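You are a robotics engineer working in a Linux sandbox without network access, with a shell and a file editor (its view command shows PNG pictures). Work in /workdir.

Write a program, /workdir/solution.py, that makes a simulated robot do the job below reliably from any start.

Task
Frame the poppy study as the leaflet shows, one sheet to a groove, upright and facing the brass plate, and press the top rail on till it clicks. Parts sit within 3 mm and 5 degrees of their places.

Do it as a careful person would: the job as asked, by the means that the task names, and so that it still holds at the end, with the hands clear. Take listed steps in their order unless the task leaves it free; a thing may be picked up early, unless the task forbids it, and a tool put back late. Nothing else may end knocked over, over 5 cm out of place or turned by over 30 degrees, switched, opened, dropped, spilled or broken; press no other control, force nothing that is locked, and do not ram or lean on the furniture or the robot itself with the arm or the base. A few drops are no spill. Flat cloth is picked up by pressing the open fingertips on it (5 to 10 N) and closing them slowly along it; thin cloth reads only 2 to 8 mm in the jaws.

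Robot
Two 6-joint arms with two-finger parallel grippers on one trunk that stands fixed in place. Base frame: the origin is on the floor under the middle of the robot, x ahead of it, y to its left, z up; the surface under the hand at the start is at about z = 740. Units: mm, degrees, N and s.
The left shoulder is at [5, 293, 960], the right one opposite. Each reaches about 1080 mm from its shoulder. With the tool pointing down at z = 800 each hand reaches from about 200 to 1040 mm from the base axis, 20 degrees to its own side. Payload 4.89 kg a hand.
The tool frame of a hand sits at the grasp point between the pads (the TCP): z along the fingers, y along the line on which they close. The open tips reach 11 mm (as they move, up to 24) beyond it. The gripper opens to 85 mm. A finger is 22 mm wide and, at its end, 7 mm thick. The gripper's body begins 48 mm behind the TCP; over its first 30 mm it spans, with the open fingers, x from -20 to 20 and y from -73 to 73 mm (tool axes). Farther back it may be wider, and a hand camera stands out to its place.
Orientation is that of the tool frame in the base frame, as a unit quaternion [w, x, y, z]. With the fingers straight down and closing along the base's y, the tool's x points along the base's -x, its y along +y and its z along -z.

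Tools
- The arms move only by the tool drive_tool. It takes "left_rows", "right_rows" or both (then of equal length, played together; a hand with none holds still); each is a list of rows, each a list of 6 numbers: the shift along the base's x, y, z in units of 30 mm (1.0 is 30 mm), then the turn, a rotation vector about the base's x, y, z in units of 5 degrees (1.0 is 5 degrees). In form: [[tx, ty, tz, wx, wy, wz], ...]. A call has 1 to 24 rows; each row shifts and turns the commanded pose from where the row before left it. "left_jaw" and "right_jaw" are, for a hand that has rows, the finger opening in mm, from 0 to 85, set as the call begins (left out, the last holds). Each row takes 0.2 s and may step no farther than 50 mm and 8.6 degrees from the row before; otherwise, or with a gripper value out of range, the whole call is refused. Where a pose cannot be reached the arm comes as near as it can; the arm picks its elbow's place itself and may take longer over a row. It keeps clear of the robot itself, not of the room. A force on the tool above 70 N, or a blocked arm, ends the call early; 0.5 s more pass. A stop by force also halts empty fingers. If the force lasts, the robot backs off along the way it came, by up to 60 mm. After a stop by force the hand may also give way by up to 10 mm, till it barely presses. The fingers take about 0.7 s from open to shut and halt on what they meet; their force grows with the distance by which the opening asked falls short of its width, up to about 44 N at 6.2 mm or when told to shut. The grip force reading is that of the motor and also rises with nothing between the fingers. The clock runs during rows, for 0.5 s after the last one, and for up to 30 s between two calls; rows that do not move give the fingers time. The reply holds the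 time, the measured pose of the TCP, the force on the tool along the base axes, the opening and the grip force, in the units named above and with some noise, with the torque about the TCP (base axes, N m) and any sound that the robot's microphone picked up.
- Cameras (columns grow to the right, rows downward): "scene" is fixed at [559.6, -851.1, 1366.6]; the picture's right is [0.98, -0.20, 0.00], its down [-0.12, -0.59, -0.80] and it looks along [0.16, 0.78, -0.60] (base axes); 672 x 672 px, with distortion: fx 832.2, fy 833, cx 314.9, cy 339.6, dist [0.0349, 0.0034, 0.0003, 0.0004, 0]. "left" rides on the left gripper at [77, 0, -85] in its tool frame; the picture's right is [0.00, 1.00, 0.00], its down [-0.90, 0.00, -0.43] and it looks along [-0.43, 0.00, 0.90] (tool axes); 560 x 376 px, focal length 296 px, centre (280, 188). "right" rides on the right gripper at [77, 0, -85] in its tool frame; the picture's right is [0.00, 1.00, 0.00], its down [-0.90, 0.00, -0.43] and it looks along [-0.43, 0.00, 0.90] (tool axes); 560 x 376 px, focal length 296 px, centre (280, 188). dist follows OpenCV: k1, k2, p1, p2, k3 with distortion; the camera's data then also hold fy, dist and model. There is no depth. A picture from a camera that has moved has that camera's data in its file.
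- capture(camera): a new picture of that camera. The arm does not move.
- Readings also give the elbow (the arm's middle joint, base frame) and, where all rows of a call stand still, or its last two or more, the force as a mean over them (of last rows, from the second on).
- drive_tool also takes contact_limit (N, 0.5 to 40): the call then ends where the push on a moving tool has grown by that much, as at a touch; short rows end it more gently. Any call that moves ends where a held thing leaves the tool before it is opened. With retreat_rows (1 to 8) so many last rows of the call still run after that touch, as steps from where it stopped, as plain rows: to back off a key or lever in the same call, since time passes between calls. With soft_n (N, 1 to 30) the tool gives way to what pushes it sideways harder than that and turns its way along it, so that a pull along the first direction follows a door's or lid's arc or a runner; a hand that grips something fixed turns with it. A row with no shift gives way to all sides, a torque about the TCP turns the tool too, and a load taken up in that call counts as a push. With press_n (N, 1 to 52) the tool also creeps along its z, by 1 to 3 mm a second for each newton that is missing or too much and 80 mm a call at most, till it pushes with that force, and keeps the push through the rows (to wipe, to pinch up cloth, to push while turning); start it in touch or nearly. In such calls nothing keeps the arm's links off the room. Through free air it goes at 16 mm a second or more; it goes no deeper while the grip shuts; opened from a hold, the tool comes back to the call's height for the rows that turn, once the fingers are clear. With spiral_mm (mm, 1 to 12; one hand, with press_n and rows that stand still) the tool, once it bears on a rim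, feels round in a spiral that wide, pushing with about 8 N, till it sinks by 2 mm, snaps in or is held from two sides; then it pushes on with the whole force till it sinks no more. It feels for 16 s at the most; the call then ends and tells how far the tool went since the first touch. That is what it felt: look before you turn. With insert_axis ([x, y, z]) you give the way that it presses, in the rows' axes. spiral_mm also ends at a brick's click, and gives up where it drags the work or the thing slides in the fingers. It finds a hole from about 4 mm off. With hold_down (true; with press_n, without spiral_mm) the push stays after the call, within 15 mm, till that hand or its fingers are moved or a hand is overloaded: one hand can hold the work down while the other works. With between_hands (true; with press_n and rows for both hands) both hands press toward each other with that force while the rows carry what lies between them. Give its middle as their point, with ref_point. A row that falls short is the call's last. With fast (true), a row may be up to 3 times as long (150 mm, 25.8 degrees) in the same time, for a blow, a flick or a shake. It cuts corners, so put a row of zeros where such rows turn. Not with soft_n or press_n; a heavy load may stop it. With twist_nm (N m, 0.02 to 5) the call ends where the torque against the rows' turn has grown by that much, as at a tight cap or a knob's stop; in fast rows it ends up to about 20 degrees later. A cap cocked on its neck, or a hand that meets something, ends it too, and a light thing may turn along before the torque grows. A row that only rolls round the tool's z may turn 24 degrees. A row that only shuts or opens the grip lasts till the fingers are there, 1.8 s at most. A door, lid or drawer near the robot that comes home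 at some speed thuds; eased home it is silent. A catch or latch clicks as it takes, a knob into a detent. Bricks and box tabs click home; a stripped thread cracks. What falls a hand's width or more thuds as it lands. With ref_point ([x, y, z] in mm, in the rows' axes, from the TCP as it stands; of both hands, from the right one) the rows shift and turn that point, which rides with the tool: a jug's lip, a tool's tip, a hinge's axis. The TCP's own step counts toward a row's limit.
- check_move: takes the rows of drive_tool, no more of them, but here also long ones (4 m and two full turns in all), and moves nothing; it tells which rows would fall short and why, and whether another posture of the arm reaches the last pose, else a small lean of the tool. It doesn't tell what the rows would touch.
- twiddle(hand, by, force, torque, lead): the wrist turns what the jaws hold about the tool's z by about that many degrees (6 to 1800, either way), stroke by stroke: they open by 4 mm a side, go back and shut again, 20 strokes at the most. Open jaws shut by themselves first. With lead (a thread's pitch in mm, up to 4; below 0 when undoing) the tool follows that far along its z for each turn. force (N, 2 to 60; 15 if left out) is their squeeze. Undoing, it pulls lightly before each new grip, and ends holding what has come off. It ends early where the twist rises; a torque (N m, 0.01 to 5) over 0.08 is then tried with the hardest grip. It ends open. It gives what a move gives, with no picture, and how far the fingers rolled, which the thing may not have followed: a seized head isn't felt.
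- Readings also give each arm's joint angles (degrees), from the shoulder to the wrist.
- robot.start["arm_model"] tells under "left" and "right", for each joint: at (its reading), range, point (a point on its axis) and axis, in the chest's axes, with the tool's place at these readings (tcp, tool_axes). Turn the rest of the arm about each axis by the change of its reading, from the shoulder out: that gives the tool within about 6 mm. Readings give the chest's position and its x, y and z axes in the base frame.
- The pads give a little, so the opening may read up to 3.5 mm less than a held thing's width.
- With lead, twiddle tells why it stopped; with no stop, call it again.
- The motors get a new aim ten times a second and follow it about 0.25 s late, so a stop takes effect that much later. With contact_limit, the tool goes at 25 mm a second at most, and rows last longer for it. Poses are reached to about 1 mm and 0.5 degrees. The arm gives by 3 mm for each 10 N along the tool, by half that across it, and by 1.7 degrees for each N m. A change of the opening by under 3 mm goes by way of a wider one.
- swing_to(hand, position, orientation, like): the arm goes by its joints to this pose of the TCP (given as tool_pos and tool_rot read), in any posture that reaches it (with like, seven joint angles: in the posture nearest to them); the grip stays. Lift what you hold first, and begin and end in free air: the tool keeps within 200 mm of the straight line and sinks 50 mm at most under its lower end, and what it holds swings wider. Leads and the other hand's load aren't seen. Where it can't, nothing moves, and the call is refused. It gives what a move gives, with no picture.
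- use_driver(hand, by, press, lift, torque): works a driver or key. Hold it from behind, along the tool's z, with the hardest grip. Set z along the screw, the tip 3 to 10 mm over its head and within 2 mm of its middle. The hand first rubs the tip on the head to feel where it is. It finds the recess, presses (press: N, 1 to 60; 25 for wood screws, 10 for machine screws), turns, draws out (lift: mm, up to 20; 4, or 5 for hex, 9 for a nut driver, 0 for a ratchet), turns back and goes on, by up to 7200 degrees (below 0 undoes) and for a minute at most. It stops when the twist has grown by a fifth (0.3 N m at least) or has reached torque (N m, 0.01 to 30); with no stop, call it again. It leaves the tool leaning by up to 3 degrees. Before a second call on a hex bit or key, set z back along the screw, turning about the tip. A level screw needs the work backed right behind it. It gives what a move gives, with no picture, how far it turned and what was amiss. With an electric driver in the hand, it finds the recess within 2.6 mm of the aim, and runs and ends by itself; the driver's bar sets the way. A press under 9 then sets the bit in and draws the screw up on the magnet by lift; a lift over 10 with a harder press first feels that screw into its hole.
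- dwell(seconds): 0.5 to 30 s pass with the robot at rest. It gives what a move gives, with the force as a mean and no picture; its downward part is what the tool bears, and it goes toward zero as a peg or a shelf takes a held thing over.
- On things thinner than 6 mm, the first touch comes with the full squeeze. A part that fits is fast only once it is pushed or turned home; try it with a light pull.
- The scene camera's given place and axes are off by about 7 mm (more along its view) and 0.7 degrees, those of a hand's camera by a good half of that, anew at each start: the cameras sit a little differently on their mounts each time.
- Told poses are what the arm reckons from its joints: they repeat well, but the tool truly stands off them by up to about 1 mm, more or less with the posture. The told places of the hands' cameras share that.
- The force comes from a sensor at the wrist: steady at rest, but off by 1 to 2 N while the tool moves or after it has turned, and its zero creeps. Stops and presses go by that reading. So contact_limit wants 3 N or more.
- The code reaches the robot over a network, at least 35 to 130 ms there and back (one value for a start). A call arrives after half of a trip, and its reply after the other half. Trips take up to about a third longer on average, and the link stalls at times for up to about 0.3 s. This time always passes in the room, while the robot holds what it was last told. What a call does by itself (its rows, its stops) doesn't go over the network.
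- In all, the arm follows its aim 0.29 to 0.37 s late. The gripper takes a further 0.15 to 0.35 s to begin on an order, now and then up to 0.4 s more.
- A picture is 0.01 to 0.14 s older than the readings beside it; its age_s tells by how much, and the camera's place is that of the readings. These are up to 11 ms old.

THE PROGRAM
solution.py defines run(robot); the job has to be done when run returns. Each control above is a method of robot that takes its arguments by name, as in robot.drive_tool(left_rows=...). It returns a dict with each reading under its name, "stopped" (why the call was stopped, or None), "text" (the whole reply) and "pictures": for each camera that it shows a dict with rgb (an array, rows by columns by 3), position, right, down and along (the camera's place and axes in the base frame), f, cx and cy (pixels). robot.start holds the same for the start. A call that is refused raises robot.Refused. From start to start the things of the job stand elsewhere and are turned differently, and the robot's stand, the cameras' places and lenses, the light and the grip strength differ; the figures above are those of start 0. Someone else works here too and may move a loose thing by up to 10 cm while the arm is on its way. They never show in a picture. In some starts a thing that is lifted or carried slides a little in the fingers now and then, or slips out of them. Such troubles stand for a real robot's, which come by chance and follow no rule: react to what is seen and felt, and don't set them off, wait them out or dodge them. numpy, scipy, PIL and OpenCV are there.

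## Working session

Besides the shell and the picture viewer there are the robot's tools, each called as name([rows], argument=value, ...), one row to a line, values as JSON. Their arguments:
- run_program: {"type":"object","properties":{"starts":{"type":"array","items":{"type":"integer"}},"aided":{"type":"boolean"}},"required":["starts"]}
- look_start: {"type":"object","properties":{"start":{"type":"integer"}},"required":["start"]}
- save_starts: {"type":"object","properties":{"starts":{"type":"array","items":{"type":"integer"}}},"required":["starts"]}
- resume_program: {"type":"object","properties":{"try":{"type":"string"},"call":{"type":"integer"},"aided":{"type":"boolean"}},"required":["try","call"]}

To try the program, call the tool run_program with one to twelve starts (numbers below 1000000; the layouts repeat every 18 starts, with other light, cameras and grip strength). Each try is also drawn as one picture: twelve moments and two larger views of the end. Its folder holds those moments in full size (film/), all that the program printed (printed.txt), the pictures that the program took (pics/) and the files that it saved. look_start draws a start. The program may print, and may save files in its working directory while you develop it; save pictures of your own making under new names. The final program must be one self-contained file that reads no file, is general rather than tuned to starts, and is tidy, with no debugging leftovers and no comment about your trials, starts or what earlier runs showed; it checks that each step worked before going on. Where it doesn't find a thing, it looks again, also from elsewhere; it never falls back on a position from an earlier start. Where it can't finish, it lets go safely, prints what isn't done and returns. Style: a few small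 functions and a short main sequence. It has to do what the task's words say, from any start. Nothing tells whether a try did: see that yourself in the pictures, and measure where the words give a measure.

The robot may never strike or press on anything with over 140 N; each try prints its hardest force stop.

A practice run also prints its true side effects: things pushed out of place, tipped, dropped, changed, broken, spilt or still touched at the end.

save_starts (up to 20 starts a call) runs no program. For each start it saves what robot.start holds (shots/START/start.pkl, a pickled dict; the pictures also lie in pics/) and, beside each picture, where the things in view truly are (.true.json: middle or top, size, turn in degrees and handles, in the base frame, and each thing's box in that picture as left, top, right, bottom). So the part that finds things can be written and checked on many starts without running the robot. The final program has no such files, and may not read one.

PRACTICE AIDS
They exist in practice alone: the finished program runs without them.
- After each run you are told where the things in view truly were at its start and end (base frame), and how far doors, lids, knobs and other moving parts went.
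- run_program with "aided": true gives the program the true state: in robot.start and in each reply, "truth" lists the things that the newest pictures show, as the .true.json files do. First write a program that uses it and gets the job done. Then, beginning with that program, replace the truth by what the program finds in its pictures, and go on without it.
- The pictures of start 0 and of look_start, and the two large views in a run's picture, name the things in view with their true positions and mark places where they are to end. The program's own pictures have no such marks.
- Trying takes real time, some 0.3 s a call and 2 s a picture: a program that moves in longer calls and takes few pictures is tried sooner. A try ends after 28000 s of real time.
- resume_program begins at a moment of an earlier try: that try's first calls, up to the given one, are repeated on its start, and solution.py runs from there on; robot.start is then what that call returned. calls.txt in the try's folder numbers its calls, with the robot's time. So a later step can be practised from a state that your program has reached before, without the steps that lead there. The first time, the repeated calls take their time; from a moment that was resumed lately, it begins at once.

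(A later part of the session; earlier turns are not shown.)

```bash
cd /workdir && cat dev/vision.py && cat dev/mk.sh && cat dev/tail.py && cat dev/trace.txt
```

```text
"""Frame the poppy study: four sheets go into their grooves, then the top rail is pressed on.

The right hand works; the left hand's camera watches what it holds. Things are found by fitting
box models to the edges in the hand cameras' pictures. Lengths are in mm, angles in degrees.
A thing's own axes: x along it, y toward its back, z up from its foot.
"""
from itertools import product

import cv2
import numpy as np
from scipy.optimize import linear_sum_assignment
from scipy.spatial.transform import Rotation

TABLE_Z, BOARD_Z = 740.0, 748.0
STANDS = [(x, y) for y in (-45, 65) for x in (-205, 205)]
SHEET_HEIGHT, RAIL_HEIGHT = 110.0, 19.0
POST_TOP, GROOVE_FLOOR, PEG_TOP = 138.0, 27.0, 148.0
GROOVES = (13.5, 4.5, -4.5, -13.5)
# Faces against the board's wood (brightness, red, blue): backing, the study's sky and back, mount.
FACES = [(-0.42, -0.1, 0.28), (0.0, -0.25, 0.45), (-0.2, 0.03, 0.05), (0.03, -0.08, 0.15)]

CAMERA_AT, SIGHT = np.array([77.0, 0.0, -85.0]), 15.0
VANTAGES = [(640, -260), (770, -260), (700, -450), (700, -70), (600, -260), (820, -260)]
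PARK, CLEAR_Z, CARRY_Z = (450, 300, 1100), 990.0, 1035.0
GRIP_DEPTH, TRIES, STILL = 28.0, 8, [0.0] * 6
HALF_TURN = np.diag([-1.0, -1.0, 1.0, 1.0])

# Shares of a thing's edges that a picture must bear out.
GOOD, FAIR = 0.55, 0.35
# How far a pose may be off: three shifts and three turns, in the thing's own axes.
FIXED = (0.01,) * 6
LEVEL, NEARLY = (10, 10, 3, 0.01, 0.01, 3), (1, 1, 0.5, 0.01, 0.01, 0.2)
MOUNT, NEARLY_MOUNT = (5, 5, 5, 1, 1, 1), (1, 1, 1, 0.2, 0.2, 0.2)
IN_STAND, IN_HAND, LYING = (10, 0.5, 0.5, 3, 0.3, 0.5), (8, 0.3, 8, 0.2, 3, 0.2), (10, 10, 4, 8, 3, 3)


# ---------------------------------------------------------------- poses and shapes

def pose(shift=(0, 0, 0), turn=(0, 0, 0)):
    matrix = np.eye(4)
    matrix[:3, :3] = Rotation.from_rotvec(turn, degrees=True).as_matrix()
    matrix[:3, 3] = shift
    return matrix


def twist(matrix):
    """The six numbers that pose() makes this matrix from."""
    return np.r_[matrix[:3, 3], Rotation.from_matrix(matrix[:3, :3]).as_rotvec(degrees=True)]


def inverse(matrix):
    return np.linalg.inv(matrix)


def carry(matrix, points):
    return np.asarray(points, float) @ matrix[:3, :3].T + matrix[:3, 3]


def yaw_of(matrix):
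    return np.degrees(np.arctan2(-matrix[0, 1], matrix[1, 1]))


def grid(*axes):
    return np.array(list(product(*axes)), float)


def box(x, y, z):
    """Lower and upper corner of a box; a single number is a half-width."""
    return np.array([sorted(s) if np.ndim(s) else (-s, s) for s in (x, y, z)], float).T


def inside(points, boxes, margin=0.0):
    points = points[:, None]
    return ((points > boxes[:, 0] - margin) & (points < boxes[:, 1] + margin)).all(2).any(1)


def edge_samples(boxes, spacing):
    """Points and directions along the edges of the solid that the boxes make up."""
    points, directions = [], []
    for (low, high), axis in product(boxes, range(3)):
        count = max(1, round((high - low)[axis] / spacing))
        places = [(low[k], high[k]) for k in range(3)]
        places[axis] = np.linspace(low[axis], high[axis], 2 * count + 1)[1::2]
        samples = grid(*places)
        around = grid(*[(0,) if k == axis else (-0.1, 0.1) for k in range(3)])
        on_edge = sum(inside(samples + step, boxes) for step in around) % 2 == 1
        points.append(samples[on_edge])
        directions.append(np.tile(np.eye(3)[axis], (on_edge.sum(), 1)))
    return np.vstack(points), np.vstack(directions)


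class Thing:
    """A rigid thing made of boxes, with the pose at which it was last seen."""

    def __init__(self, name, boxes, spacing=4.0, skip=None, clear=False):
        self.name, self.boxes, self.clear = name, np.array(boxes), clear
        points, directions = edge_samples(self.boxes, spacing)
        keep = ~inside(points, np.array(skip)) if skip else np.ones(len(points), bool)
        self.points, self.directions = points[keep], directions[keep]
        self.width = np.ptp(self.boxes[0, :, 1])
        self.pose = self.stand = None


def make_board():
    cheeks = [box((x - 50, x + 50), (y + 2.5 * s, y + 14.5 * s), (0, 18))
              for x, y in STANDS for s in (-1, 1)]
    slots = [box((x - 51, x + 51), (y - 3, y + 3), (-1, 19)) for x, y in STANDS]
    return Thing("framing board", [box(300, 130, (-8, 0))] + cheeks, 7.0, slots)


def make_frame():
    posts = [box((69 * s, 98 * s), 22, (14, POST_TOP)) for s in (-1, 1)]
    base, sill, plate = box(105, 50, (0, 14)), box(69, 22, (14, 32)), box(35, (-44, -28), (14, 14.6))
    return Thing("box frame", [base, sill, plate] + posts, skip=[box(80, 21.5, (15, 150))])


def make_sheet(name, thickness, clear=False):
    return Thing(name, [box(75, thickness / 2, (0, SHEET_HEIGHT))], 3.0, clear=clear)


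def make_rail():
    return Thing("top rail", [box(98, 22, (0, RAIL_HEIGHT))], 3.0)


def tip_reach(gap):
    """How far the fingertips stand beyond the TCP at this opening."""
    return 24 - 13 * (gap / 85) ** 2.5


def gripper_boxes(gap):
    """Fingertips, links and body of a gripper, in tool axes."""
    half, tip = gap / 2, tip_reach(gap)
    fingers = [box(11, (s * half, s * (half + 8)), (tip - 20, tip)) for s in (-1, 1)]
    knuckles = [box(13, (s * half, s * (half + 22)), (tip - 48, tip - 20)) for s in (-1, 1)]
    links = [box(20, (s * half, s * (half + 45)), (-48, tip - 48)) for s in (-1, 1)]
    return np.array(fingers + knuckles + links + [box(38, 73, (-200, -48))])


# ---------------------------------------------------------------- seeing

class Camera:
    """A hand's camera; pose is how it truly sits against its told place."""

    def __init__(self):
        self.pose = np.eye(4)


class View:
    """One picture, with the grippers that may hide things in it."""

    def __init__(self, picture, camera, grippers):
        self.image = cv2.GaussianBlur(picture["rgb"].astype(np.float32), (0, 0), 0.6)
        self.told = pose(picture["position"])
        axes = np.array([picture["right"], picture["down"], picture["along"]]).T
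        self.told[:3, :3] = Rotation.from_matrix(axes).as_matrix()
        self.f, self.centre = picture["f"], np.array([picture["cx"], picture["cy"]]) - 0.5
        self.camera, self.grippers = camera, grippers

    @property
    def pose(self):
        return self.told @ self.camera.pose

    def pixels(self, points):
        local = carry(inverse(self.pose), points)
        return local[:, :2] / np.maximum(local[:, 2:], 1) * self.f + self.centre

    def colours(self, pixels):
        """Colours at a 2-d array of pixels."""
        return cv2.remap(self.image, pixels.astype(np.float32), None, cv2.INTER_LINEAR,
                         borderMode=cv2.BORDER_REPLICATE)

    def shows(self, points, things=()):
        """Which points lie in the picture, hidden neither by a gripper nor by these things."""
        pixels = self.pixels(points)
        seen = ((pixels > 3) & (pixels < np.array(self.image.shape[1::-1]) - 4)).all(1)
        solids = [(t.pose, t.boxes + [[0.05], [-0.05]]) for t in things if not t.clear]
        solids += [(tool, boxes + [[-2], [2]]) for tool, boxes in self.grippers]
        for place, boxes in solids:
            local = inverse(place)
            eye = carry(local, self.pose[:3, 3])
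            rays = carry(local, points[seen]) - eye + 1e-9
            cuts = (boxes[:, :, None] - eye) / rays
            enter, leave = cuts.min(1).max(2), cuts.max(1).min(2)
            seen[seen] = ~((enter < leave) & (enter > 0) & (enter < 1)).any(0)
        return seen


def match_edges(view, thing, scene, reach):
    """Pair the thing's visible edge points with edges in the picture, up to reach pixels off.

    Gives the points, their edges' normals, where along these the picture's edges lie, and how
    clear each is (0 to 1).
    """
    world = carry(thing.pose, thing.points)
    pixels = view.pixels(world)
    along = view.pixels(world + thing.directions @ thing.pose[:3, :3].T) - pixels
    length = np.linalg.norm(along, axis=1)
    use = view.shows(world, scene) & (length > 0.15)
    if use.sum() < 10:
        return None
    pixels, along = pixels[use], along[use] / length[use, None]
    normals = along[:, ::-1] * (1, -1)
    offsets = np.arange(-reach - 5, reach + 5.1, 0.5)
    line = pixels[:, None] + offsets[:, None] * normals[:, None]
    profile = sum(view.colours(line + s * along[:, None]) for s in (-1.5, 0, 1.5)) / 3
    slope = np.linalg.norm(np.gradient(profile, 0.5, axis=1), axis=2)
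    before, after = np.roll(slope, 1, 1), np.roll(slope, -1, 1)
    peaks = (slope >= before) & (slope > after)
    peaks[:, [0, -1]] = False
    clarity = peaks * slope ** 2 / (slope ** 2 + 8.0 ** 2)
    rows = np.arange(len(pixels))

    near = cv2.GaussianBlur(clarity, (9, 1), 1.2 + reach / 10)
    shifts = grid(*[np.arange(-reach, reach + 0.1, 0.5 if reach < 6 else 1)] * 2)
    shifts = shifts[np.linalg.norm(shifts, axis=1) <= reach]
    columns = np.rint((shifts @ normals.T - offsets[0]) * 2).astype(int)
    votes = near[rows, columns].sum(1) * (1 - 0.1 * (shifts ** 2).sum(1) / (reach ** 2 + 1))
    expected = normals @ shifts[votes.argmax()]

    spread = 1.0 + reach / 10
    liked = clarity * np.exp(-0.5 * ((offsets - expected[:, None]) / spread) ** 2)
    best = rows, liked.argmax(1)
    bend = np.minimum(before[best] + after[best] - 2 * slope[best], -1e-6)
    found = offsets[best[1]] + np.clip(0.25 * (before[best] - after[best]) / bend, -0.25, 0.25)
    weight = clarity[best] * (np.abs(found - expected) < 2.5 * spread)
    return thing.points[use], normals, (pixels * normals).sum(1) + found, weight


def edge_errors(view, thing, points, normals, targets):
    """Pixel errors of matched points, and how they change with the thing's and the camera's pose."""
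    to_camera = inverse(view.pose) @ thing.pose
    seen = carry(to_camera, points)
    flat = seen[:, :2] / seen[:, 2:]
    errors = ((flat * view.f + view.centre) * normals).sum(1) - targets
    push = np.c_[normals, -(flat * normals).sum(1)] * view.f / seen[:, 2:]
    own = push @ to_camera[:3, :3]
    return errors, {thing: np.c_[own, np.radians(np.cross(points, own))],
                    view.camera: -np.c_[push, np.radians(np.cross(seen, push))]}


def fit(views, scene, doubts, reach=12):
    """Move things and cameras till the models' edges lie on those in the pictures.

    doubts gives, for each thing or camera that may move, how far off its pose may be (3 shifts,
    3 turns). The scene's things may hide each other.
    """
    slots = {item: slice(6 * k, 6 * k + 6) for k, item in enumerate(doubts)}
    first = {item: item.pose for item in doubts}
    stiffness = 1 / np.concatenate(list(doubts.values())) ** 2
    for radius in (reach, reach // 2, reach // 4, 0, 0):
        pairs = [(view, thing, match_edges(view, thing, scene, radius))
                 for view in views for thing in doubts if isinstance(thing, Thing)]
        pairs = [pair for pair in pairs if pair[2]]
        for tolerance in (radius + 1, radius / 3 + 0.7, 0.7, 0.5):
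            system = np.diag(stiffness)
            pull = stiffness * np.concatenate([twist(inverse(first[i]) @ i.pose) for i in doubts])
            for view, thing, (points, normals, targets, weight) in pairs:
                errors, parts = edge_errors(view, thing, points, normals, targets)
                slopes = np.zeros((len(errors), len(pull)))
                for item in parts.keys() & slots.keys():
                    slopes[:, slots[item]] = parts[item]
                weighted = slopes.T * weight / (1 + (errors / tolerance) ** 2) / 2
                system += weighted @ slopes
                pull += weighted @ errors
            step = -np.linalg.solve(system, pull)
            for item, slot in slots.items():
                item.pose = item.pose @ pose(step[slot][:3], step[slot][3:])


def support(view, thing, scene):
    """The share of the thing's visible edges that the picture bears out."""
    matched = match_edges(view, thing, scene, 0)
    if not matched:
        return 0.0
    errors, _ = edge_errors(view, thing, *matched[:3])
    return float(np.mean((np.abs(errors) < 1.0) & (matched[3] > 0.3)))


def colour_of(views, thing, points, scene):
    """The median colour at these points of a thing, or None if they don't show."""
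    world = carry(thing.pose, points)
    found = np.vstack([view.colours(view.pixels(world)[None])[0][view.shows(world, scene)]
                       for view in views])
    return np.median(found, 0) + 1 if len(found) > len(points) / 3 else None


def search(views, scene, size, height, redness, count=3):
    """Likely poses of a level rectangle that is redder than what lies round it."""
    cell = 3.0
    xs, ys = np.arange(400, 1050, cell), np.arange(-900, 450, cell)
    points = np.stack(np.broadcast_arrays(xs, ys[:, None], BOARD_Z + height), 2).reshape(-1, 3)
    total, looks = np.zeros(len(points)), np.zeros(len(points))
    for view in views:
        rgb = view.colours(view.pixels(points).reshape(len(ys), len(xs), 2)).reshape(-1, 3) + 5
        seen = view.shows(points, scene)
        total += seen * np.clip((np.log(rgb[:, 0] / rgb[:, 1]) - redness) / 0.07, -1, 1)
        looks += seen
    plan = (total / np.maximum(looks, 1)).reshape(len(ys), len(xs)).astype(np.float32)
    half = np.array(size) / 2
    span = np.arange(-(n := int(np.hypot(*half) / cell) + 5), n + 1) * cell
    yaws, scores = np.arange(-180, 0, 2), []
    for yaw in np.radians(yaws):
        beyond = np.maximum(np.abs(span * np.cos(yaw) + span[:, None] * np.sin(yaw)) - half[0],
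                            np.abs(span[:, None] * np.cos(yaw) - span * np.sin(yaw)) - half[1])
        core, rim = beyond < 0, (beyond > 0) & (beyond < 12)
        kernel = core / core.sum() - rim / rim.sum()
        scores.append(cv2.filter2D(plan, -1, kernel, borderType=cv2.BORDER_CONSTANT))
    best, best_yaw = np.max(scores, 0), yaws[np.argmax(scores, 0)]
    guesses = []
    for _ in range(count):
        row, column = np.unravel_index(best.argmax(), best.shape)
        if best[row, column] > 0.7:
            guesses.append(pose((xs[column], ys[row], BOARD_Z), (0, 0, best_yaw[row, column])))
        cv2.circle(best, (int(column), int(row)), 10, -2, -1)
    return guesses


def best_fit(views, scene, thing, guesses, doubt, reach=12):
    """Fit the thing from each guess and keep the pose that the pictures bear out best."""
    tried = [(0.0, thing.pose)]
    for guess in guesses:
        thing.pose = guess
        solids = list({*scene, thing})
        fit(views, solids, {thing: doubt}, reach)
        tried.append((np.mean([support(view, thing, solids) for view in views]), thing.pose))
    score, thing.pose = max(tried, key=lambda result: result[0])
    return score
#!/bin/bash
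cd /workdir
cat dev/vision.py dev/task.py > dev/sol.py
if [ "$1" = clean ]; then cp dev/sol.py solution.py; else
(cat dev/sol.py; echo; echo "TRACE='$(cat dev/trace.txt)'.split()"; cat dev/tail.py) > solution.py; fi
python3 -c "import ast;ast.parse(open('solution.py').read())"; wc -l dev/sol.py


# ======== DEBUG TAIL ========
import pickle, builtins, time, traceback
np.set_printoptions(precision=2, suppress=True, linewidth=200)
_LOG = open('log.txt', 'w'); _TR = {}; _V = []; _B = []; _D = [0]
def _log(*a): builtins.print(' ' * _D[0] + ' '.join(str(x) for x in a), file=_LOG, flush=True)
def _show(t):
    if t.pose is None: return t.name + ' None'
    y = yaw_of(t.pose)
    return f'{t.name} mid{carry(t.pose, (0, 0, t.boxes[:, 1, 2].max() / 2))} yaw {y:.2f} tilt{twist(pose(turn=(0, 0, -y)) @ t.pose)[3:5]}'
def _upd(r):
    for t in r.get('truth') or []:
        if 'size' in t:
            v = (t['centre'], t['yaw'], t['tilt'], t['foot_top_z'])
            if _TR.get(t['name']) != v: _log('      *', t['name'], v)
            _TR[t['name']] = v
class _Robot:
    def __init__(s, r): s.r = r; s.start = r.start; s.Refused = r.Refused; s.n = 0; _upd(r.start)
    def __getattr__(s, k): return getattr(s.r, k)
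    def capture(s, **k):
        r = s.r.capture(**k); s.n += 1; s.pic = r['pictures'][k['camera']]; _upd(r); return r
    def drive_tool(s, **k):
        l = s.r.drive_tool(**k); s.n += 1
        for h in ('left', 'right'):
            if h + '_rows' not in k: continue
            T = np.eye(4); T[:3, :3] = Rotation.from_quat(np.roll(l[h + '_tool_rot'], -1)).as_matrix()
            extra = [x for x in l['text'].split('\n') if not x.startswith(('left', 'right', 'chest', 'time', 'stopped'))]
            _log(f'#{s.n}', l['time_s'], h[0], l[h + '_tool_pos'], round(yaw_of(T), 1), 'F', l[h + '_wrist_force'], 'gap', l[h + '_finger_gap'], l[h + '_finger_force'],
                 {a: b for a, b in k.items() if 'rows' not in a} or '', ('STOP ' + l['stopped'].split(':', 1)[-1][:45]) if l['stopped'] else '', extra or '')
        _upd(l); return l
_look = Bench.look
def _look2(self, hand, tool=None, jaw=None):
    v = _look(self, hand, tool, jaw); v.n = len(_V); _log('view', v.n, hand.side)
    if not _B: _B.append(self)
    _V.append(dict(pic=self.robot.pic, hand=hand.side, grippers=v.grippers, truth=dict(_TR), view=v, cam=hand.camera.pose, poses={t.name: t.pose for t in self.scene()}))
    return v
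Bench.look = _look2
def _wrap(name, after=None):
    f = globals()[name]
    def g(*a, **k):
        names = [x.name for x in a if isinstance(x, Thing)]
        if not after: _log('==', name, *names); _D[0] += 1
        try:
            r = f(*a, **k)
        except Exception as e:
            _log('!!', name, repr(e)); raise
        finally:
            if not after: _D[0] -= 1
        if after: after(r, *a, **k)
        elif isinstance(r, (bool, np.bool_)): _log('->', name, r)
        return r
    globals()[name] = g
_Q = [0]
_bf = best_fit
def best_fit(views, scene, thing, guesses, *a, **k):
    _Q[0] += 1; r = _bf(views, scene, thing, guesses, *a, **k); _Q[0] -= 1
    _log('best_fit', [v.n for v in views], len(guesses), f'{r:.2f}', _show(thing)); return r
def _afit(r, views, scene, doubts, *a, **k):
    if _Q[0]: return
    _Q[0] += 1
    for i in doubts:
        _log('fit', [v.n for v in views], *((_show(i), np.array([support(v, i, scene) for v in views])) if isinstance(i, Thing) else ('cam', twist(i.pose))))
    _Q[0] -= 1
    for v in views: _V[v.n].update(cam=v.camera.pose, poses={t.name: t.pose for t in scene})
_wrap('fit', _afit)
_wrap('support', lambda r, v, t, s: _Q[0] or _log('support', v.n, t.name, f'{r:.2f}'))
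_wrap('misfit', lambda r, p, q: _log('misfit', f'{r:.2f}', twist(inverse(q) @ p.pose)))
_wrap('colour_of', lambda r, v, t, *a: _log('colour', t.name, r))
for _n in TRACE:
    if _n in globals(): _wrap(_n)
_run = run
def run(robot):
    try: _run(_Robot(robot))
    finally:
        _log('cpu', time.process_time())
        pickle.dump([{k: x for k, x in v.items() if k != 'view'} for v in _V], open('views.pkl', 'wb'))
survey find_from_above name_sheets measure line_up pick_sheet lower_sheet feel_seated frame_sheet pick_rail press_rail fit_rail
```

```bash
cd /workdir && cat dev/task.py
```

```text
# ---------------------------------------------------------------- hands

class Failure(Exception):
    """A step could not be done."""


class Slipped(Exception):
    """The held part has left the fingers."""


def downward(position, heading=0.0, pitch=0.0):
    """A tool pose with the fingers pointing down, then pitched back toward the camera's side."""
    return pose(position, (0, 0, heading)) @ pose(turn=(0, 180 + pitch, 0))


def aimed(target, distance, heading=0.0, tilt=SIGHT):
    """The tool pose whose camera looks at the target, tilted that far from straight down."""
    tool = downward((0, 0, 0), heading, SIGHT - tilt)
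    sight = np.array([-np.sin(np.radians(SIGHT)), 0, np.cos(np.radians(SIGHT))])
    return pose(target - carry(tool, CAMERA_AT + distance * sight)) @ tool


def raised(place, by):
    return pose((0, 0, by)) @ place


def at_height(place, z):
    return raised(place, z - place[2, 3])


def rows_between(start, end, step):
    """Rows for a straight move whose heading never passes through the wrist's dead side."""
    ends = [(yaw_of(p), twist(pose(turn=(0, 0, -yaw_of(p))) @ p @ inverse(downward((0, 0, 0))))[3:])
            for p in (start, end)]
    swing = np.hypot(ends[1][0] - ends[0][0], np.linalg.norm(ends[1][1] - ends[0][1]))
    shift = end[:3, 3] - start[:3, 3]
    count = int(max(np.linalg.norm(shift) / step, swing / 8)) + 1
    turns = [pose(turn=(0, 0, yaw)) @ pose(turn=lean) for yaw, lean in
             zip(np.linspace(ends[0][0], ends[1][0], count + 1),
                 np.linspace(ends[0][1], ends[1][1], count + 1))]
    return [[*shift / count / 30, *twist(after @ inverse(before))[3:] / 5]
            for before, after in zip(turns, turns[1:])]


class Hand:
    """One arm with its gripper and camera, and the part that it holds."""

    def __init__(self, robot, side, readings):
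        self.robot, self.side, self.readings = robot, side, readings
        self.camera = Camera()
        self.part, self.hold, self.heard = None, None, ""

    @property
    def pose(self):
        tool = pose(self.readings[f"{self.side}_tool_pos"])
        tool[:3, :3] = Rotation.from_quat(np.roll(self.readings[f"{self.side}_tool_rot"], -1)).as_matrix()
        return tool

    @property
    def gap(self):
        return self.readings[f"{self.side}_finger_gap"]

    def drive(self, rows, jaw=None, **limits):
        """Play the rows; tell whether they ran to their end."""
        if jaw is not None:
            limits[f"{self.side}_jaw"] = jaw
        for first in range(0, len(rows), 24):
            reply = self.robot.drive_tool(**{f"{self.side}_rows": rows[first:first + 24]}, **limits)
            self.readings.update(reply)
            self.heard += "".join(line for line in reply["text"].splitlines() if "heard" in line)
            if self.part:
                self.part.pose = self.pose @ self.hold
                if self.gap < self.part.width / 2:
                    self.part = None
                    raise Slipped
            if reply["stopped"]:
                return False
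        return True

    def reach(self, target, step=5.0, force=5.0):
        """Move gently; tell whether the hand got there without touching anything."""
        return self.drive(rows_between(self.pose, target, step), contact_limit=force)

    def move(self, target, step=40.0, jaw=None):
        """Move through free air."""
        for _ in range(2):
            self.drive(rows_between(self.pose, target, step) + [STILL], jaw)
            if np.linalg.norm(twist(inverse(target) @ self.pose) * (1, 1, 1, 2, 2, 2)) < 6:
                return
        raise Failure(f"the {self.side} hand cannot get to {target[:3, 3].round()}")

    def travel(self, target, jaw=None):
        """Go over the top of everything on the board."""
        height = CARRY_Z if self.part else CLEAR_Z
        if self.pose[2, 3] < height - 3:
            self.move(at_height(self.pose, height))
        if target[2, 3] < height:
            self.move(at_height(target, height), jaw=jaw)
        self.move(target, jaw=jaw)

    def grasp(self, part):
        self.drive([STILL] * 5, jaw=0)
        if abs(self.gap - part.width) > 2 + part.width / 10:
            raise Slipped
        self.part, self.hold = part, inverse(self.pose) @ part.pose

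    def release(self, opening):
        self.part = None
        self.drive([STILL] * 4, jaw=opening)


# ---------------------------------------------------------------- finding things

class Bench:
    """The two hands and what is known of the things before them."""

    def __init__(self, robot):
        self.robot, readings = robot, dict(robot.start)
        self.hand, self.watcher = Hand(robot, "right", readings), Hand(robot, "left", readings)
        self.board, self.frame, self.rail = make_board(), make_frame(), make_rail()
        self.sheets = [make_sheet("backing board", 4), make_sheet("poppy study", 4),
                       make_sheet("window mount", 3), make_sheet("glass pane", 3, clear=True)]

    def scene(self, *but):
        """The things whose places are known."""
        things = [self.board, self.frame, self.rail, *self.sheets]
        return [thing for thing in things if thing.pose is not None and thing not in but]

    def look(self, hand, tool=None, jaw=None):
        if tool is not None:
            hand.travel(tool, jaw)
        picture = self.robot.capture(camera=hand.side)["pictures"][hand.side]
        return View(picture, hand.camera,
                    [(h.pose, gripper_boxes(h.gap)) for h in (self.hand, self.watcher)])

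    def park_watcher(self):
        if np.linalg.norm(self.watcher.pose[:3, 3] - PARK) > 10:
            self.watcher.travel(downward(PARK))


def find_from_above(bench, thing, size, height, redness, doubt, rolls=(0,)):
    """Search the table for a thing, from more and more places till it is found."""
    bench.park_watcher()
    views = []
    for x, y in VANTAGES:
        views = views[-1:] + [bench.look(bench.hand, aimed((x, y, BOARD_Z), 470, tilt=8))]
        if len(views) < 2:
            continue
        scene = bench.scene(thing)
        hiding = [other for other in scene if other is not bench.board]
        guesses = [guess @ pose(turn=(0, 0, yaw)) @ pose(turn=(roll, 0, 0))
                   for guess in search(views, hiding, size, height, redness)
                   for yaw in (0, 180) for roll in rolls]
        if best_fit(views, scene, thing, guesses, doubt) > GOOD:
            return views
    thing.pose = None
    raise Failure(f"the {thing.name} is not to be seen")


def find_frame(bench):
    return find_from_above(bench, bench.frame, (210, 100), 14, 0.23, LEVEL)


def survey(bench):
    """Find board and frame, learn how the right camera sits, and tell the sheets apart."""
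    hand, board, frame = bench.hand, bench.board, bench.frame
    for _ in range(3):
        board.pose = frame.pose = None
        views = find_from_above(bench, board, (600, 260), 0, -0.03, LEVEL) + find_frame(bench)
        front = (yaw_of(board.pose) + 180) % 180 - 90
        fronts = [bench.look(hand, aimed(carry(board.pose, (x, 10, 60)), 340, front, 35))
                  for x in (-150, 150)]
        turned = [bench.look(hand, aimed(carry(frame.pose, (0, 0, 70)), 300, heading))
                  for heading in (70, -70)]
        for reach in (14, 4):
            fit(views[-2:] + fronts + turned, [board, frame],
                {board: LEVEL, frame: LEVEL, hand.camera: MOUNT}, reach)
        if min(support(view, frame, [board, frame]) for view in views[-2:] + turned) > GOOD:
            return name_sheets(bench, fronts)
    raise Failure("the pictures of the frame do not agree")


def stand_guesses(stand):
    return [stand @ pose((x, 0, 0), (lean, 0, 0)) for x in (0, -20, 20) for lean in (0, -4, 4)]


def name_sheets(bench, views):
    """Tell by the colour of its face which sheet is in which stand, and which way the study faces."""
    probe, scene = make_sheet("sheet", 4), [bench.board, bench.frame]
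    band = grid(np.linspace(-60, 60, 25), (-2.5,), (98, 101, 104))
    white = colour_of(views, bench.board, grid(np.linspace(-290, 290, 59), (-90, 10), (0.5,)), scene)
    stands, costs = [bench.board.pose @ pose((x, y, 0)) for x, y in STANDS], []
    for stand in stands:
        best_fit(views, scene, probe, stand_guesses(stand), IN_STAND)
        colour = colour_of(views, probe, band, scene)
        if colour is None or white is None:
            raise Failure("a stand is hidden")
        red, green, blue = np.log(colour / white)
        looks = np.array([green / 3, red - green, blue - green])
        costs.append([np.linalg.norm(looks - face) for face in FACES])
    costs = np.array(costs)
    table = np.c_[costs[:, 0], costs[:, 1:3].min(1), costs[:, 3], np.full(4, 0.2)]
    for k, n in zip(*linear_sum_assignment(table)):
        backward = n == 1 and costs[k, 2] < costs[k, 1]
        bench.sheets[n].pose = stands[k] @ pose(turn=(0, 0, 180 * backward))
        bench.sheets[n].stand = bench.sheets[n].pose


# ---------------------------------------------------------------- setting a held part on its seat

def watch_frame(bench):
    """Bring the left camera to where it sees the frame most nearly from its front or back."""
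    headings = np.arange(-95, -24, 5)
    facing = np.abs(np.sin(np.radians(headings - yaw_of(bench.frame.pose))))
    tool = aimed(carry(bench.frame.pose, (0, 0, 130)), 330, headings[facing.argmax()], 55)
    if np.linalg.norm(twist(inverse(tool) @ bench.watcher.pose)) > 10:
        bench.watcher.travel(tool)


def measure(bench, part):
    """Measure the frame and the held part together; tell whether the frame is still there."""
    hand, watcher, frame, board = bench.hand, bench.watcher, bench.frame, bench.board
    watch_frame(bench)
    side, top = bench.look(watcher), bench.look(hand)
    before, scene = frame.pose, bench.scene()
    fit([side], scene, {board: FIXED, watcher.camera: MOUNT}, 14)
    fit([side, top], scene, {board: NEARLY, frame: LEVEL, watcher.camera: NEARLY_MOUNT})
    if support(side, frame, scene) < GOOD:
        frame.pose = before
        return False
    guesses = [part.pose @ pose((0, 0, -slide)) for slide in (0, 10, 20)]
    if best_fit([side], scene, part, guesses, IN_HAND) < FAIR:
        raise Failure(f"the {part.name} is not to be seen in the fingers")
    fit([side, top], scene, {frame: NEARLY, part: IN_HAND, watcher.camera: NEARLY_MOUNT}, 3)
    hand.hold = inverse(hand.pose) @ part.pose
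    return True


def misfit(part, place):
    """How far the lower corners of the part are from where they would be at this place."""
    corners = grid((-75, 75), (0,), (0,))
    return np.linalg.norm(carry(part.pose, corners) - carry(place, corners), axis=1).max()


def line_up(bench, part, seat, gate):
    """Bring the held part right over its seat, with its foot at the gate's height over the frame's."""
    hand, frame = bench.hand, bench.frame

    def place(height):
        return frame.pose @ at_height(seat, height)

    for _ in range(3):
        hand.travel(place(PEG_TOP + 30) @ inverse(hand.hold))
        if not measure(bench, part):
            find_frame(bench)
            continue
        hand.move(place(gate + 15) @ inverse(hand.hold), step=10)
        if hand.reach(place(gate) @ inverse(hand.hold)) and measure(bench, part):
            for _ in range(4):
                if misfit(part, place(gate)) < 0.7:
                    break
                hand.move(place(gate) @ inverse(hand.hold))
            return
    raise Failure(f"the {part.name} cannot be lined up with the frame")


def nearer_way_round(tool, final):
    """The tool pose or its half turn, whichever keeps the wrist far from its stops at both ends."""
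    def strain(place):
        return max(abs(yaw_of(place)), abs(yaw_of(final @ place)))
    return min(tool, tool @ HALF_TURN, key=strain)


# ---------------------------------------------------------------- sheets

def pick_sheet(bench, sheet, seat):
    """Take the sheet from its stand by the middle of its top edge."""
    hand, board = bench.hand, bench.board
    bench.park_watcher()
    grip = downward((0, 0, SHEET_HEIGHT + tip_reach(0) - GRIP_DEPTH))
    to_seat = bench.frame.pose @ seat @ inverse(sheet.stand)
    tool = nearer_way_round(sheet.stand @ grip, to_seat)
    front = (yaw_of(sheet.stand) + 180) % 180 - 90
    views = [bench.look(hand, aimed(carry(sheet.stand, (0, 0, 55)), 290, front, 35)),
             bench.look(hand, raised(tool, 85), jaw=30)]
    stand = inverse(board.pose) @ sheet.stand
    fit(views, bench.scene(), {board: NEARLY}, 4)
    sheet.stand = board.pose @ stand
    if best_fit(views, bench.scene(), sheet, stand_guesses(sheet.stand), IN_STAND) < GOOD:
        raise Failure(f"the {sheet.name} is not in its stand")
    sheet.pose = sheet.stand @ pose(((inverse(sheet.stand) @ sheet.pose)[0, 3], 0, 0))
    tool = nearer_way_round(sheet.pose @ grip, to_seat)
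    hand.move(raised(tool, GRIP_DEPTH + 8), step=20)
    if not hand.reach(tool):
        raise Slipped
    hand.grasp(sheet)
    hand.move(at_height(hand.pose, CARRY_Z), step=20)


def lower_sheet(bench, sheet, seat, first):
    """Slide the held sheet down its groove as far as the fingers can go; tell whether it went."""
    hand, frame = bench.hand, bench.frame
    line_up(bench, sheet, seat, POST_TOP + 4)
    if not hand.reach(raised(hand.pose, -16), step=3, force=4):
        return False
    seated = frame.pose @ seat @ inverse(hand.hold)
    tips_clear = frame.pose[2, 3] + POST_TOP + tip_reach(0) + 1
    hand.reach(at_height(hand.pose, seated[2, 3] if first else tips_clear), force=8)
    if (inverse(frame.pose) @ sheet.pose)[2, 3] > GROOVE_FLOOR + GRIP_DEPTH + 8:
        return False
    return support(bench.look(hand), frame, bench.scene()) > FAIR


def feel_seated(bench, sheet, seat):
    """Tap the sheet's top edge with shut fingers to check that it is right down."""
    hand = bench.hand
    level = (bench.frame.pose @ seat)[2, 3] + SHEET_HEIGHT + tip_reach(0)
    hand.move(at_height(hand.pose, level + GRIP_DEPTH + 15))
    hand.drive([STILL] * 3, jaw=0)
    for force in (4, 10):
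        hand.reach(at_height(hand.pose, level - 4), force=force)
        if hand.pose[2, 3] < level + 2.5:
            return
    raise Failure(f"the {sheet.name} sticks out of its groove")


def frame_sheet(bench, sheet, groove):
    hand, frame, seat = bench.hand, bench.frame, pose((0, groove, GROOVE_FLOOR))
    for _ in range(TRIES):
        try:
            if not hand.part:
                pick_sheet(bench, sheet, seat)
            if lower_sheet(bench, sheet, seat, first=groove == GROOVES[0]):
                break
        except Slipped:
            hand.release(30)
    else:
        raise Failure(f"the {sheet.name} does not go into its groove")
    hand.release(20)
    sheet.pose = None
    if not sheet.clear:
        frame.boxes = np.vstack([frame.boxes, sheet.boxes + seat[:3, 3]])
    feel_seated(bench, sheet, seat)


# ---------------------------------------------------------------- top rail

def grip_is_clear(tool, opening, obstacles):
    """Whether the gripper, open or shut on the rail, keeps off the table and these things."""
    solids = [*gripper_boxes(opening), *gripper_boxes(44)[:2], box((50, 105), 25, (-120, -55))]
    points = carry(tool, np.vstack([grid(*np.linspace(*solid, 5).T) for solid in solids]))
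    return points[:, 2].min() > TABLE_Z + 1.5 and not any(
        inside(carry(inverse(thing.pose), points), thing.boxes, 1.5).any() for thing in obstacles)


def plan_rail_grip(bench):
    """The deepest, most central grip across the rail that has room, and the opening for it."""
    options = product((62, 54), range(-70, 71, 5), np.arange(1.5, 11), (0, 180))
    for opening, along, height, heading in sorted(
            options, key=lambda o: abs(o[1]) / 8 + o[2] - o[0] / 8):
        tool = bench.rail.pose @ downward((along, 0, height + tip_reach(44)), heading)
        if abs(yaw_of(tool)) < 115 and grip_is_clear(tool, opening, bench.scene(bench.rail)):
            return tool, opening
    raise Failure("there is no room for the fingers beside the top rail")


def pick_rail(bench):
    hand, rail = bench.hand, bench.rail
    find_from_above(bench, rail, (196, 44), RAIL_HEIGHT - 2, 0.23, LYING, rolls=(0, -12, 12))
    tool, opening = plan_rail_grip(bench)
    middle = carry(rail.pose, (0, 0, RAIL_HEIGHT))
    views = [bench.look(hand, aimed(middle, 270, yaw_of(tool) / 2, 30)),
             bench.look(hand, downward(middle + (0, 0, 150), yaw_of(tool)), jaw=opening)]
    fit(views, bench.scene(), {bench.board: NEARLY, rail: LYING}, 8)
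    if min(support(view, rail, bench.scene()) for view in views) < GOOD:
        raise Slipped
    tool, opening = plan_rail_grip(bench)
    above = tool @ pose((0, 0, -45))
    hand.move(at_height(above, hand.pose[2, 3]), jaw=opening)
    hand.move(above, step=20)
    if support(bench.look(hand), rail, bench.scene()) < FAIR or not hand.reach(tool):
        raise Slipped
    hand.grasp(rail)
    hand.move(raised(hand.pose, 170), step=20)


def rail_seat(bench):
    """The rail's place on the posts, whichever way round is nearer for the wrist."""
    seat = pose((0, 0, POST_TOP))
    return min(seat, seat @ HALF_TURN,
               key=lambda s: abs(yaw_of(bench.frame.pose @ s @ inverse(bench.hand.hold))))


def press_rail(bench):
    """Set the held rail on the pegs and press; tell whether it has clicked."""
    hand = bench.hand
    line_up(bench, bench.rail, rail_seat(bench), PEG_TOP + 4)
    hand.heard = ""
    hand.reach(raised(hand.pose, -17), step=3, force=6)
    for force in (10, 18, 28):
        if "snap" in hand.heard:
            break
        hand.drive([STILL] * 6, press_n=force)
    return "snap" in hand.heard


def fit_rail(bench):
    hand, rail, frame = bench.hand, bench.rail, bench.frame
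    for _ in range(TRIES):
        try:
            if not hand.part:
                pick_rail(bench)
            if press_rail(bench):
                break
        except Slipped:
            hand.release(62)
    else:
        raise Failure("the top rail does not click on")
    seat = rail_seat(bench)
    hand.release(62)
    hand.move(at_height(hand.pose, CARRY_Z))
    rail.pose = frame.pose @ seat
    views = [bench.look(bench.watcher), bench.look(hand)]
    fit(views, bench.scene(), {frame: NEARLY, rail: LYING}, 6)
    if misfit(rail, frame.pose @ seat) > 2.5:
        raise Failure("the top rail does not sit flush on the posts")


def run(robot):
    bench = Bench(robot)
    try:
        survey(bench)
        for sheet, groove in zip(bench.sheets, GROOVES):
            frame_sheet(bench, sheet, groove)
        fit_rail(bench)
        print("The study is framed and the top rail has clicked on.")
    except (Failure, robot.Refused) as problem:
        print(f"Not finished: {problem}.")
    bench.park_watcher()
```

run_program(starts=[18,19,20,22,23,24], aided=true)

```text
start 18: the program ran to its end; ended at 294 s after 199 calls; force stops 0; side effects: none; picture: runs/009_start18/film.png
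truly, at the start (base frame, mm): box frame middle [722.0, -228.0, 822.0], turned -89.0 degrees; glass pane middle [634.0, -24.0, 803.0], turned -89.0 degrees; window mount middle [753.0, -433.0, 803.0], turned -89.0 degrees; poppy study middle [640.0, -434.0, 803.0], turned -89.0 degrees; backing board middle [744.0, -23.0, 803.0], turned -89.0 degrees; top rail middle [602.0, -230.0, 757.0], turned -89.0 degrees; framing board middle [682.0, -229.0, 753.0], turned -89.0 degrees; yellow painting shirt middle [671.0, 385.0, 764.0], its own corners (two of the hem, then the upper outer ends) [[647.0, 412.0, 741.0], [634.0, 364.0, 742.0], [696.0, 294.0, 741.0], [576.0, 463.0, 743.0]], the middle of its top edge [674.0, 426.0, 741.0], 25% lying open
truly, at the end (base frame, mm): box frame middle [722.0, -228.0, 822.0], turned -89.0 degrees; glass pane middle [708.0, -229.0, 830.0], turned -89.0 degrees; window mount middle [717.0, -228.0, 830.0], turned -89.0 degrees; poppy study middle [726.0, -228.0, 830.0], turned -89.0 degrees; backing board middle [736.0, -228.0, 830.0], turned -89.0 degrees; top rail middle [645.0, -179.0, 757.0], turned -88.0 degrees; frame leaflet middle [987.0, -190.0, 873.0], turned -85.0 degrees; framing board middle [682.0, -229.0, 753.0], turned -89.0 degrees; yellow painting shirt middle [671.0, 385.0, 764.0], its own corners (two of the hem, then the upper outer ends) [[647.0, 412.0, 741.0], [634.0, 364.0, 742.0], [696.0, 294.0, 741.0], [576.0, 463.0, 743.0]], the middle of its top edge [674.0, 426.0, 741.0], 25% lying open
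Not finished: there is no room for the fingers beside the top rail.

start 19: the program ran to its end; ended at 294 s after 183 calls; force stops 0; side effects: none; picture: runs/009_start19/film.png
truly, at the start (base frame, mm): box frame middle [724.0, -197.0, 822.0], turned -85.0 degrees; glass pane middle [620.0, -1.0, 803.0], turned -85.0 degrees; window mount middle [772.0, -398.0, 803.0], turned -85.0 degrees; poppy study middle [659.0, -409.0, 803.0], turned -85.0 degrees; backing board middle [730.0, 10.0, 803.0], turned -85.0 degrees; top rail middle [541.0, -205.0, 755.0], turned 92.0 degrees; framing board middle [684.0, -200.0, 753.0], turned -85.0 degrees
truly, at the end (base frame, mm): box frame middle [725.0, -196.0, 822.0], turned -85.0 degrees; glass pane middle [711.0, -198.0, 830.0], turned -85.0 degrees; window mount middle [720.0, -196.0, 830.0], turned -84.0 degrees; poppy study middle [729.0, -196.0, 830.0], turned -85.0 degrees; top rail middle [725.0, -196.0, 896.0], turned 95.0 degrees; framing board middle [684.0, -200.0, 753.0], turned -85.0 degrees; frame leaflet middle [997.0, -252.0, 873.0], turned -89.0 degrees; yellow painting shirt middle [672.0, 435.0, 764.0], its own corners (two of the hem, then the upper outer ends) [[647.0, 462.0, 741.0], [634.0, 414.0, 742.0], [696.0, 344.0, 741.0], [577.0, 513.0, 743.0]], the middle of its top edge [674.0, 476.0, 741.0], 25% lying open
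The study is framed and the top rail has clicked on.

start 20: the program ran to its end; ended at 290 s after 180 calls; force stops 0; side effects: none; picture: runs/009_start20/film.png
truly, at the start (base frame, mm): box frame middle [767.0, -309.0, 822.0], turned -91.0 degrees; glass pane middle [686.0, -103.0, 803.0], turned -91.0 degrees; window mount middle [793.0, -514.0, 803.0], turned -91.0 degrees; poppy study middle [679.0, -513.0, 803.0], turned -91.0 degrees; backing board middle [796.0, -104.0, 803.0], turned -91.0 degrees; top rail middle [624.0, -83.0, 757.0], turned 79.0 degrees; yellow painting shirt middle [721.0, 335.0, 764.0], its own corners (two of the hem, then the upper outer ends) [[697.0, 362.0, 741.0], [684.0, 315.0, 742.0], [746.0, 244.0, 741.0], [626.0, 413.0, 743.0]], the middle of its top edge [724.0, 376.0, 741.0], 25% lying open
truly, at the end (base frame, mm): box frame middle [767.0, -309.0, 822.0], turned -91.0 degrees; glass pane middle [754.0, -309.0, 830.0], turned -91.0 degrees; window mount middle [763.0, -309.0, 830.0], turned -91.0 degrees; poppy study middle [772.0, -309.0, 830.0], turned -91.0 degrees; top rail middle [767.0, -309.0, 896.0], turned -91.0 degrees; framing board middle [727.0, -308.0, 753.0], turned -91.0 degrees; frame leaflet middle [1036.0, -385.0, 873.0], turned -85.0 degrees
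The study is framed and the top rail has clicked on.

start 22: the program ran to its end; ended at 292 s after 184 calls; force stops 0; side effects: none; picture: runs/009_start22/film.png
truly, at the start (base frame, mm): box frame middle [727.0, -276.0, 822.0], turned -88.0 degrees; glass pane middle [635.0, -74.0, 803.0], turned -88.0 degrees; window mount middle [762.0, -480.0, 803.0], turned -88.0 degrees; poppy study middle [649.0, -484.0, 803.0], turned -88.0 degrees; backing board middle [745.0, -70.0, 803.0], turned -88.0 degrees; top rail middle [607.0, -280.0, 757.0], turned -88.0 degrees; yellow painting shirt middle [671.0, 335.0, 764.0], its own corners (two of the hem, then the upper outer ends) [[647.0, 362.0, 741.0], [634.0, 314.0, 742.0], [696.0, 244.0, 741.0], [576.0, 413.0, 743.0]], the middle of its top edge [674.0, 376.0, 741.0], 25% lying open
truly, at the end (base frame, mm): box frame middle [727.0, -276.0, 822.0], turned -88.0 degrees; glass pane middle [713.0, -276.0, 830.0], turned -88.0 degrees; window mount middle [722.0, -276.0, 830.0], turned -88.0 degrees; poppy study middle [731.0, -276.0, 830.0], turned -88.0 degrees; top rail middle [727.0, -276.0, 896.0], turned -88.0 degrees; framing board middle [687.0, -277.0, 753.0], turned -88.0 degrees; frame leaflet middle [974.0, -304.0, 873.0], turned -93.0 degrees; yellow painting shirt middle [671.0, 335.0, 764.0], its own corners (two of the hem, then the upper outer ends) [[647.0, 362.0, 741.0], [634.0, 314.0, 742.0], [696.0, 244.0, 741.0], [576.0, 413.0, 743.0]], the middle of its top edge [674.0, 376.0, 741.0], 25% lying open
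The study is framed and the top rail has clicked on.

start 23: the program ran to its end; ended at 329 s after 224 calls; force stops 0; side effects: none; picture: runs/009_start23/film.png
truly, at the start (base frame, mm): box frame middle [704.0, -253.0, 822.0], turned 165.0 degrees; glass pane middle [647.0, -3.0, 803.0], turned -91.0 degrees; window mount middle [750.0, -415.0, 803.0], turned -91.0 degrees; poppy study middle [637.0, -413.0, 803.0], turned -91.0 degrees; backing board middle [757.0, -5.0, 803.0], turned -91.0 degrees; top rail middle [607.0, -45.0, 757.0], turned 88.0 degrees; framing board middle [687.0, -209.0, 753.0], turned -91.0 degrees
truly, at the end (base frame, mm): box frame middle [704.0, -253.0, 822.0], turned 165.0 degrees; glass pane middle [708.0, -239.0, 830.0], turned 165.0 degrees; window mount middle [705.0, -248.0, 830.0], turned 165.0 degrees; poppy study middle [703.0, -257.0, 830.0], turned 165.0 degrees; backing board middle [700.0, -266.0, 830.0], turned 165.0 degrees; top rail middle [704.0, -253.0, 896.0], turned 165.0 degrees; framing board middle [687.0, -209.0, 753.0], turned -91.0 degrees; frame leaflet middle [983.0, -293.0, 873.0], turned -87.0 degrees; yellow painting shirt middle [671.0, 435.0, 764.0], its own corners (two of the hem, then the upper outer ends) [[647.0, 462.0, 741.0], [634.0, 414.0, 742.0], [696.0, 344.0, 741.0], [576.0, 513.0, 743.0]], the middle of its top edge [674.0, 476.0, 741.0], 25% lying open
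The study is framed and the top rail has clicked on.

start 24: the program ran to its end; ended at 295 s after 183 calls; force stops 0; side effects: none; picture: runs/009_start24/film.png
truly, at the start (base frame, mm): box frame middle [721.0, -234.0, 822.0], turned -88.0 degrees; glass pane middle [629.0, -32.0, 803.0], turned -88.0 degrees; window mount middle [756.0, -438.0, 803.0], turned -88.0 degrees; poppy study middle [642.0, -442.0, 803.0], turned -88.0 degrees; backing board middle [739.0, -29.0, 803.0], turned -88.0 degrees; top rail middle [552.0, -164.0, 757.0], turned -102.0 degrees; framing board middle [681.0, -236.0, 753.0], turned -88.0 degrees
truly, at the end (base frame, mm): box frame middle [721.0, -234.0, 822.0], turned -88.0 degrees; glass pane middle [708.0, -236.0, 830.0], turned -88.0 degrees; window mount middle [716.0, -235.0, 830.0], turned -88.0 degrees; poppy study middle [725.0, -234.0, 830.0], turned -88.0 degrees; top rail middle [721.0, -234.0, 896.0], turned -88.0 degrees; framing board middle [681.0, -236.0, 753.0], turned -88.0 degrees; frame leaflet middle [961.0, -299.0, 873.0], turned -86.0 degrees; yellow painting shirt middle [671.0, 385.0, 764.0], its own corners (two of the hem, then the upper outer ends) [[647.0, 412.0, 741.0], [634.0, 364.0, 742.0], [696.0, 294.0, 741.0], [576.0, 463.0, 743.0]], the middle of its top edge [674.0, 426.0, 741.0], 25% lying open
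The study is framed and the top rail has clicked on.
```

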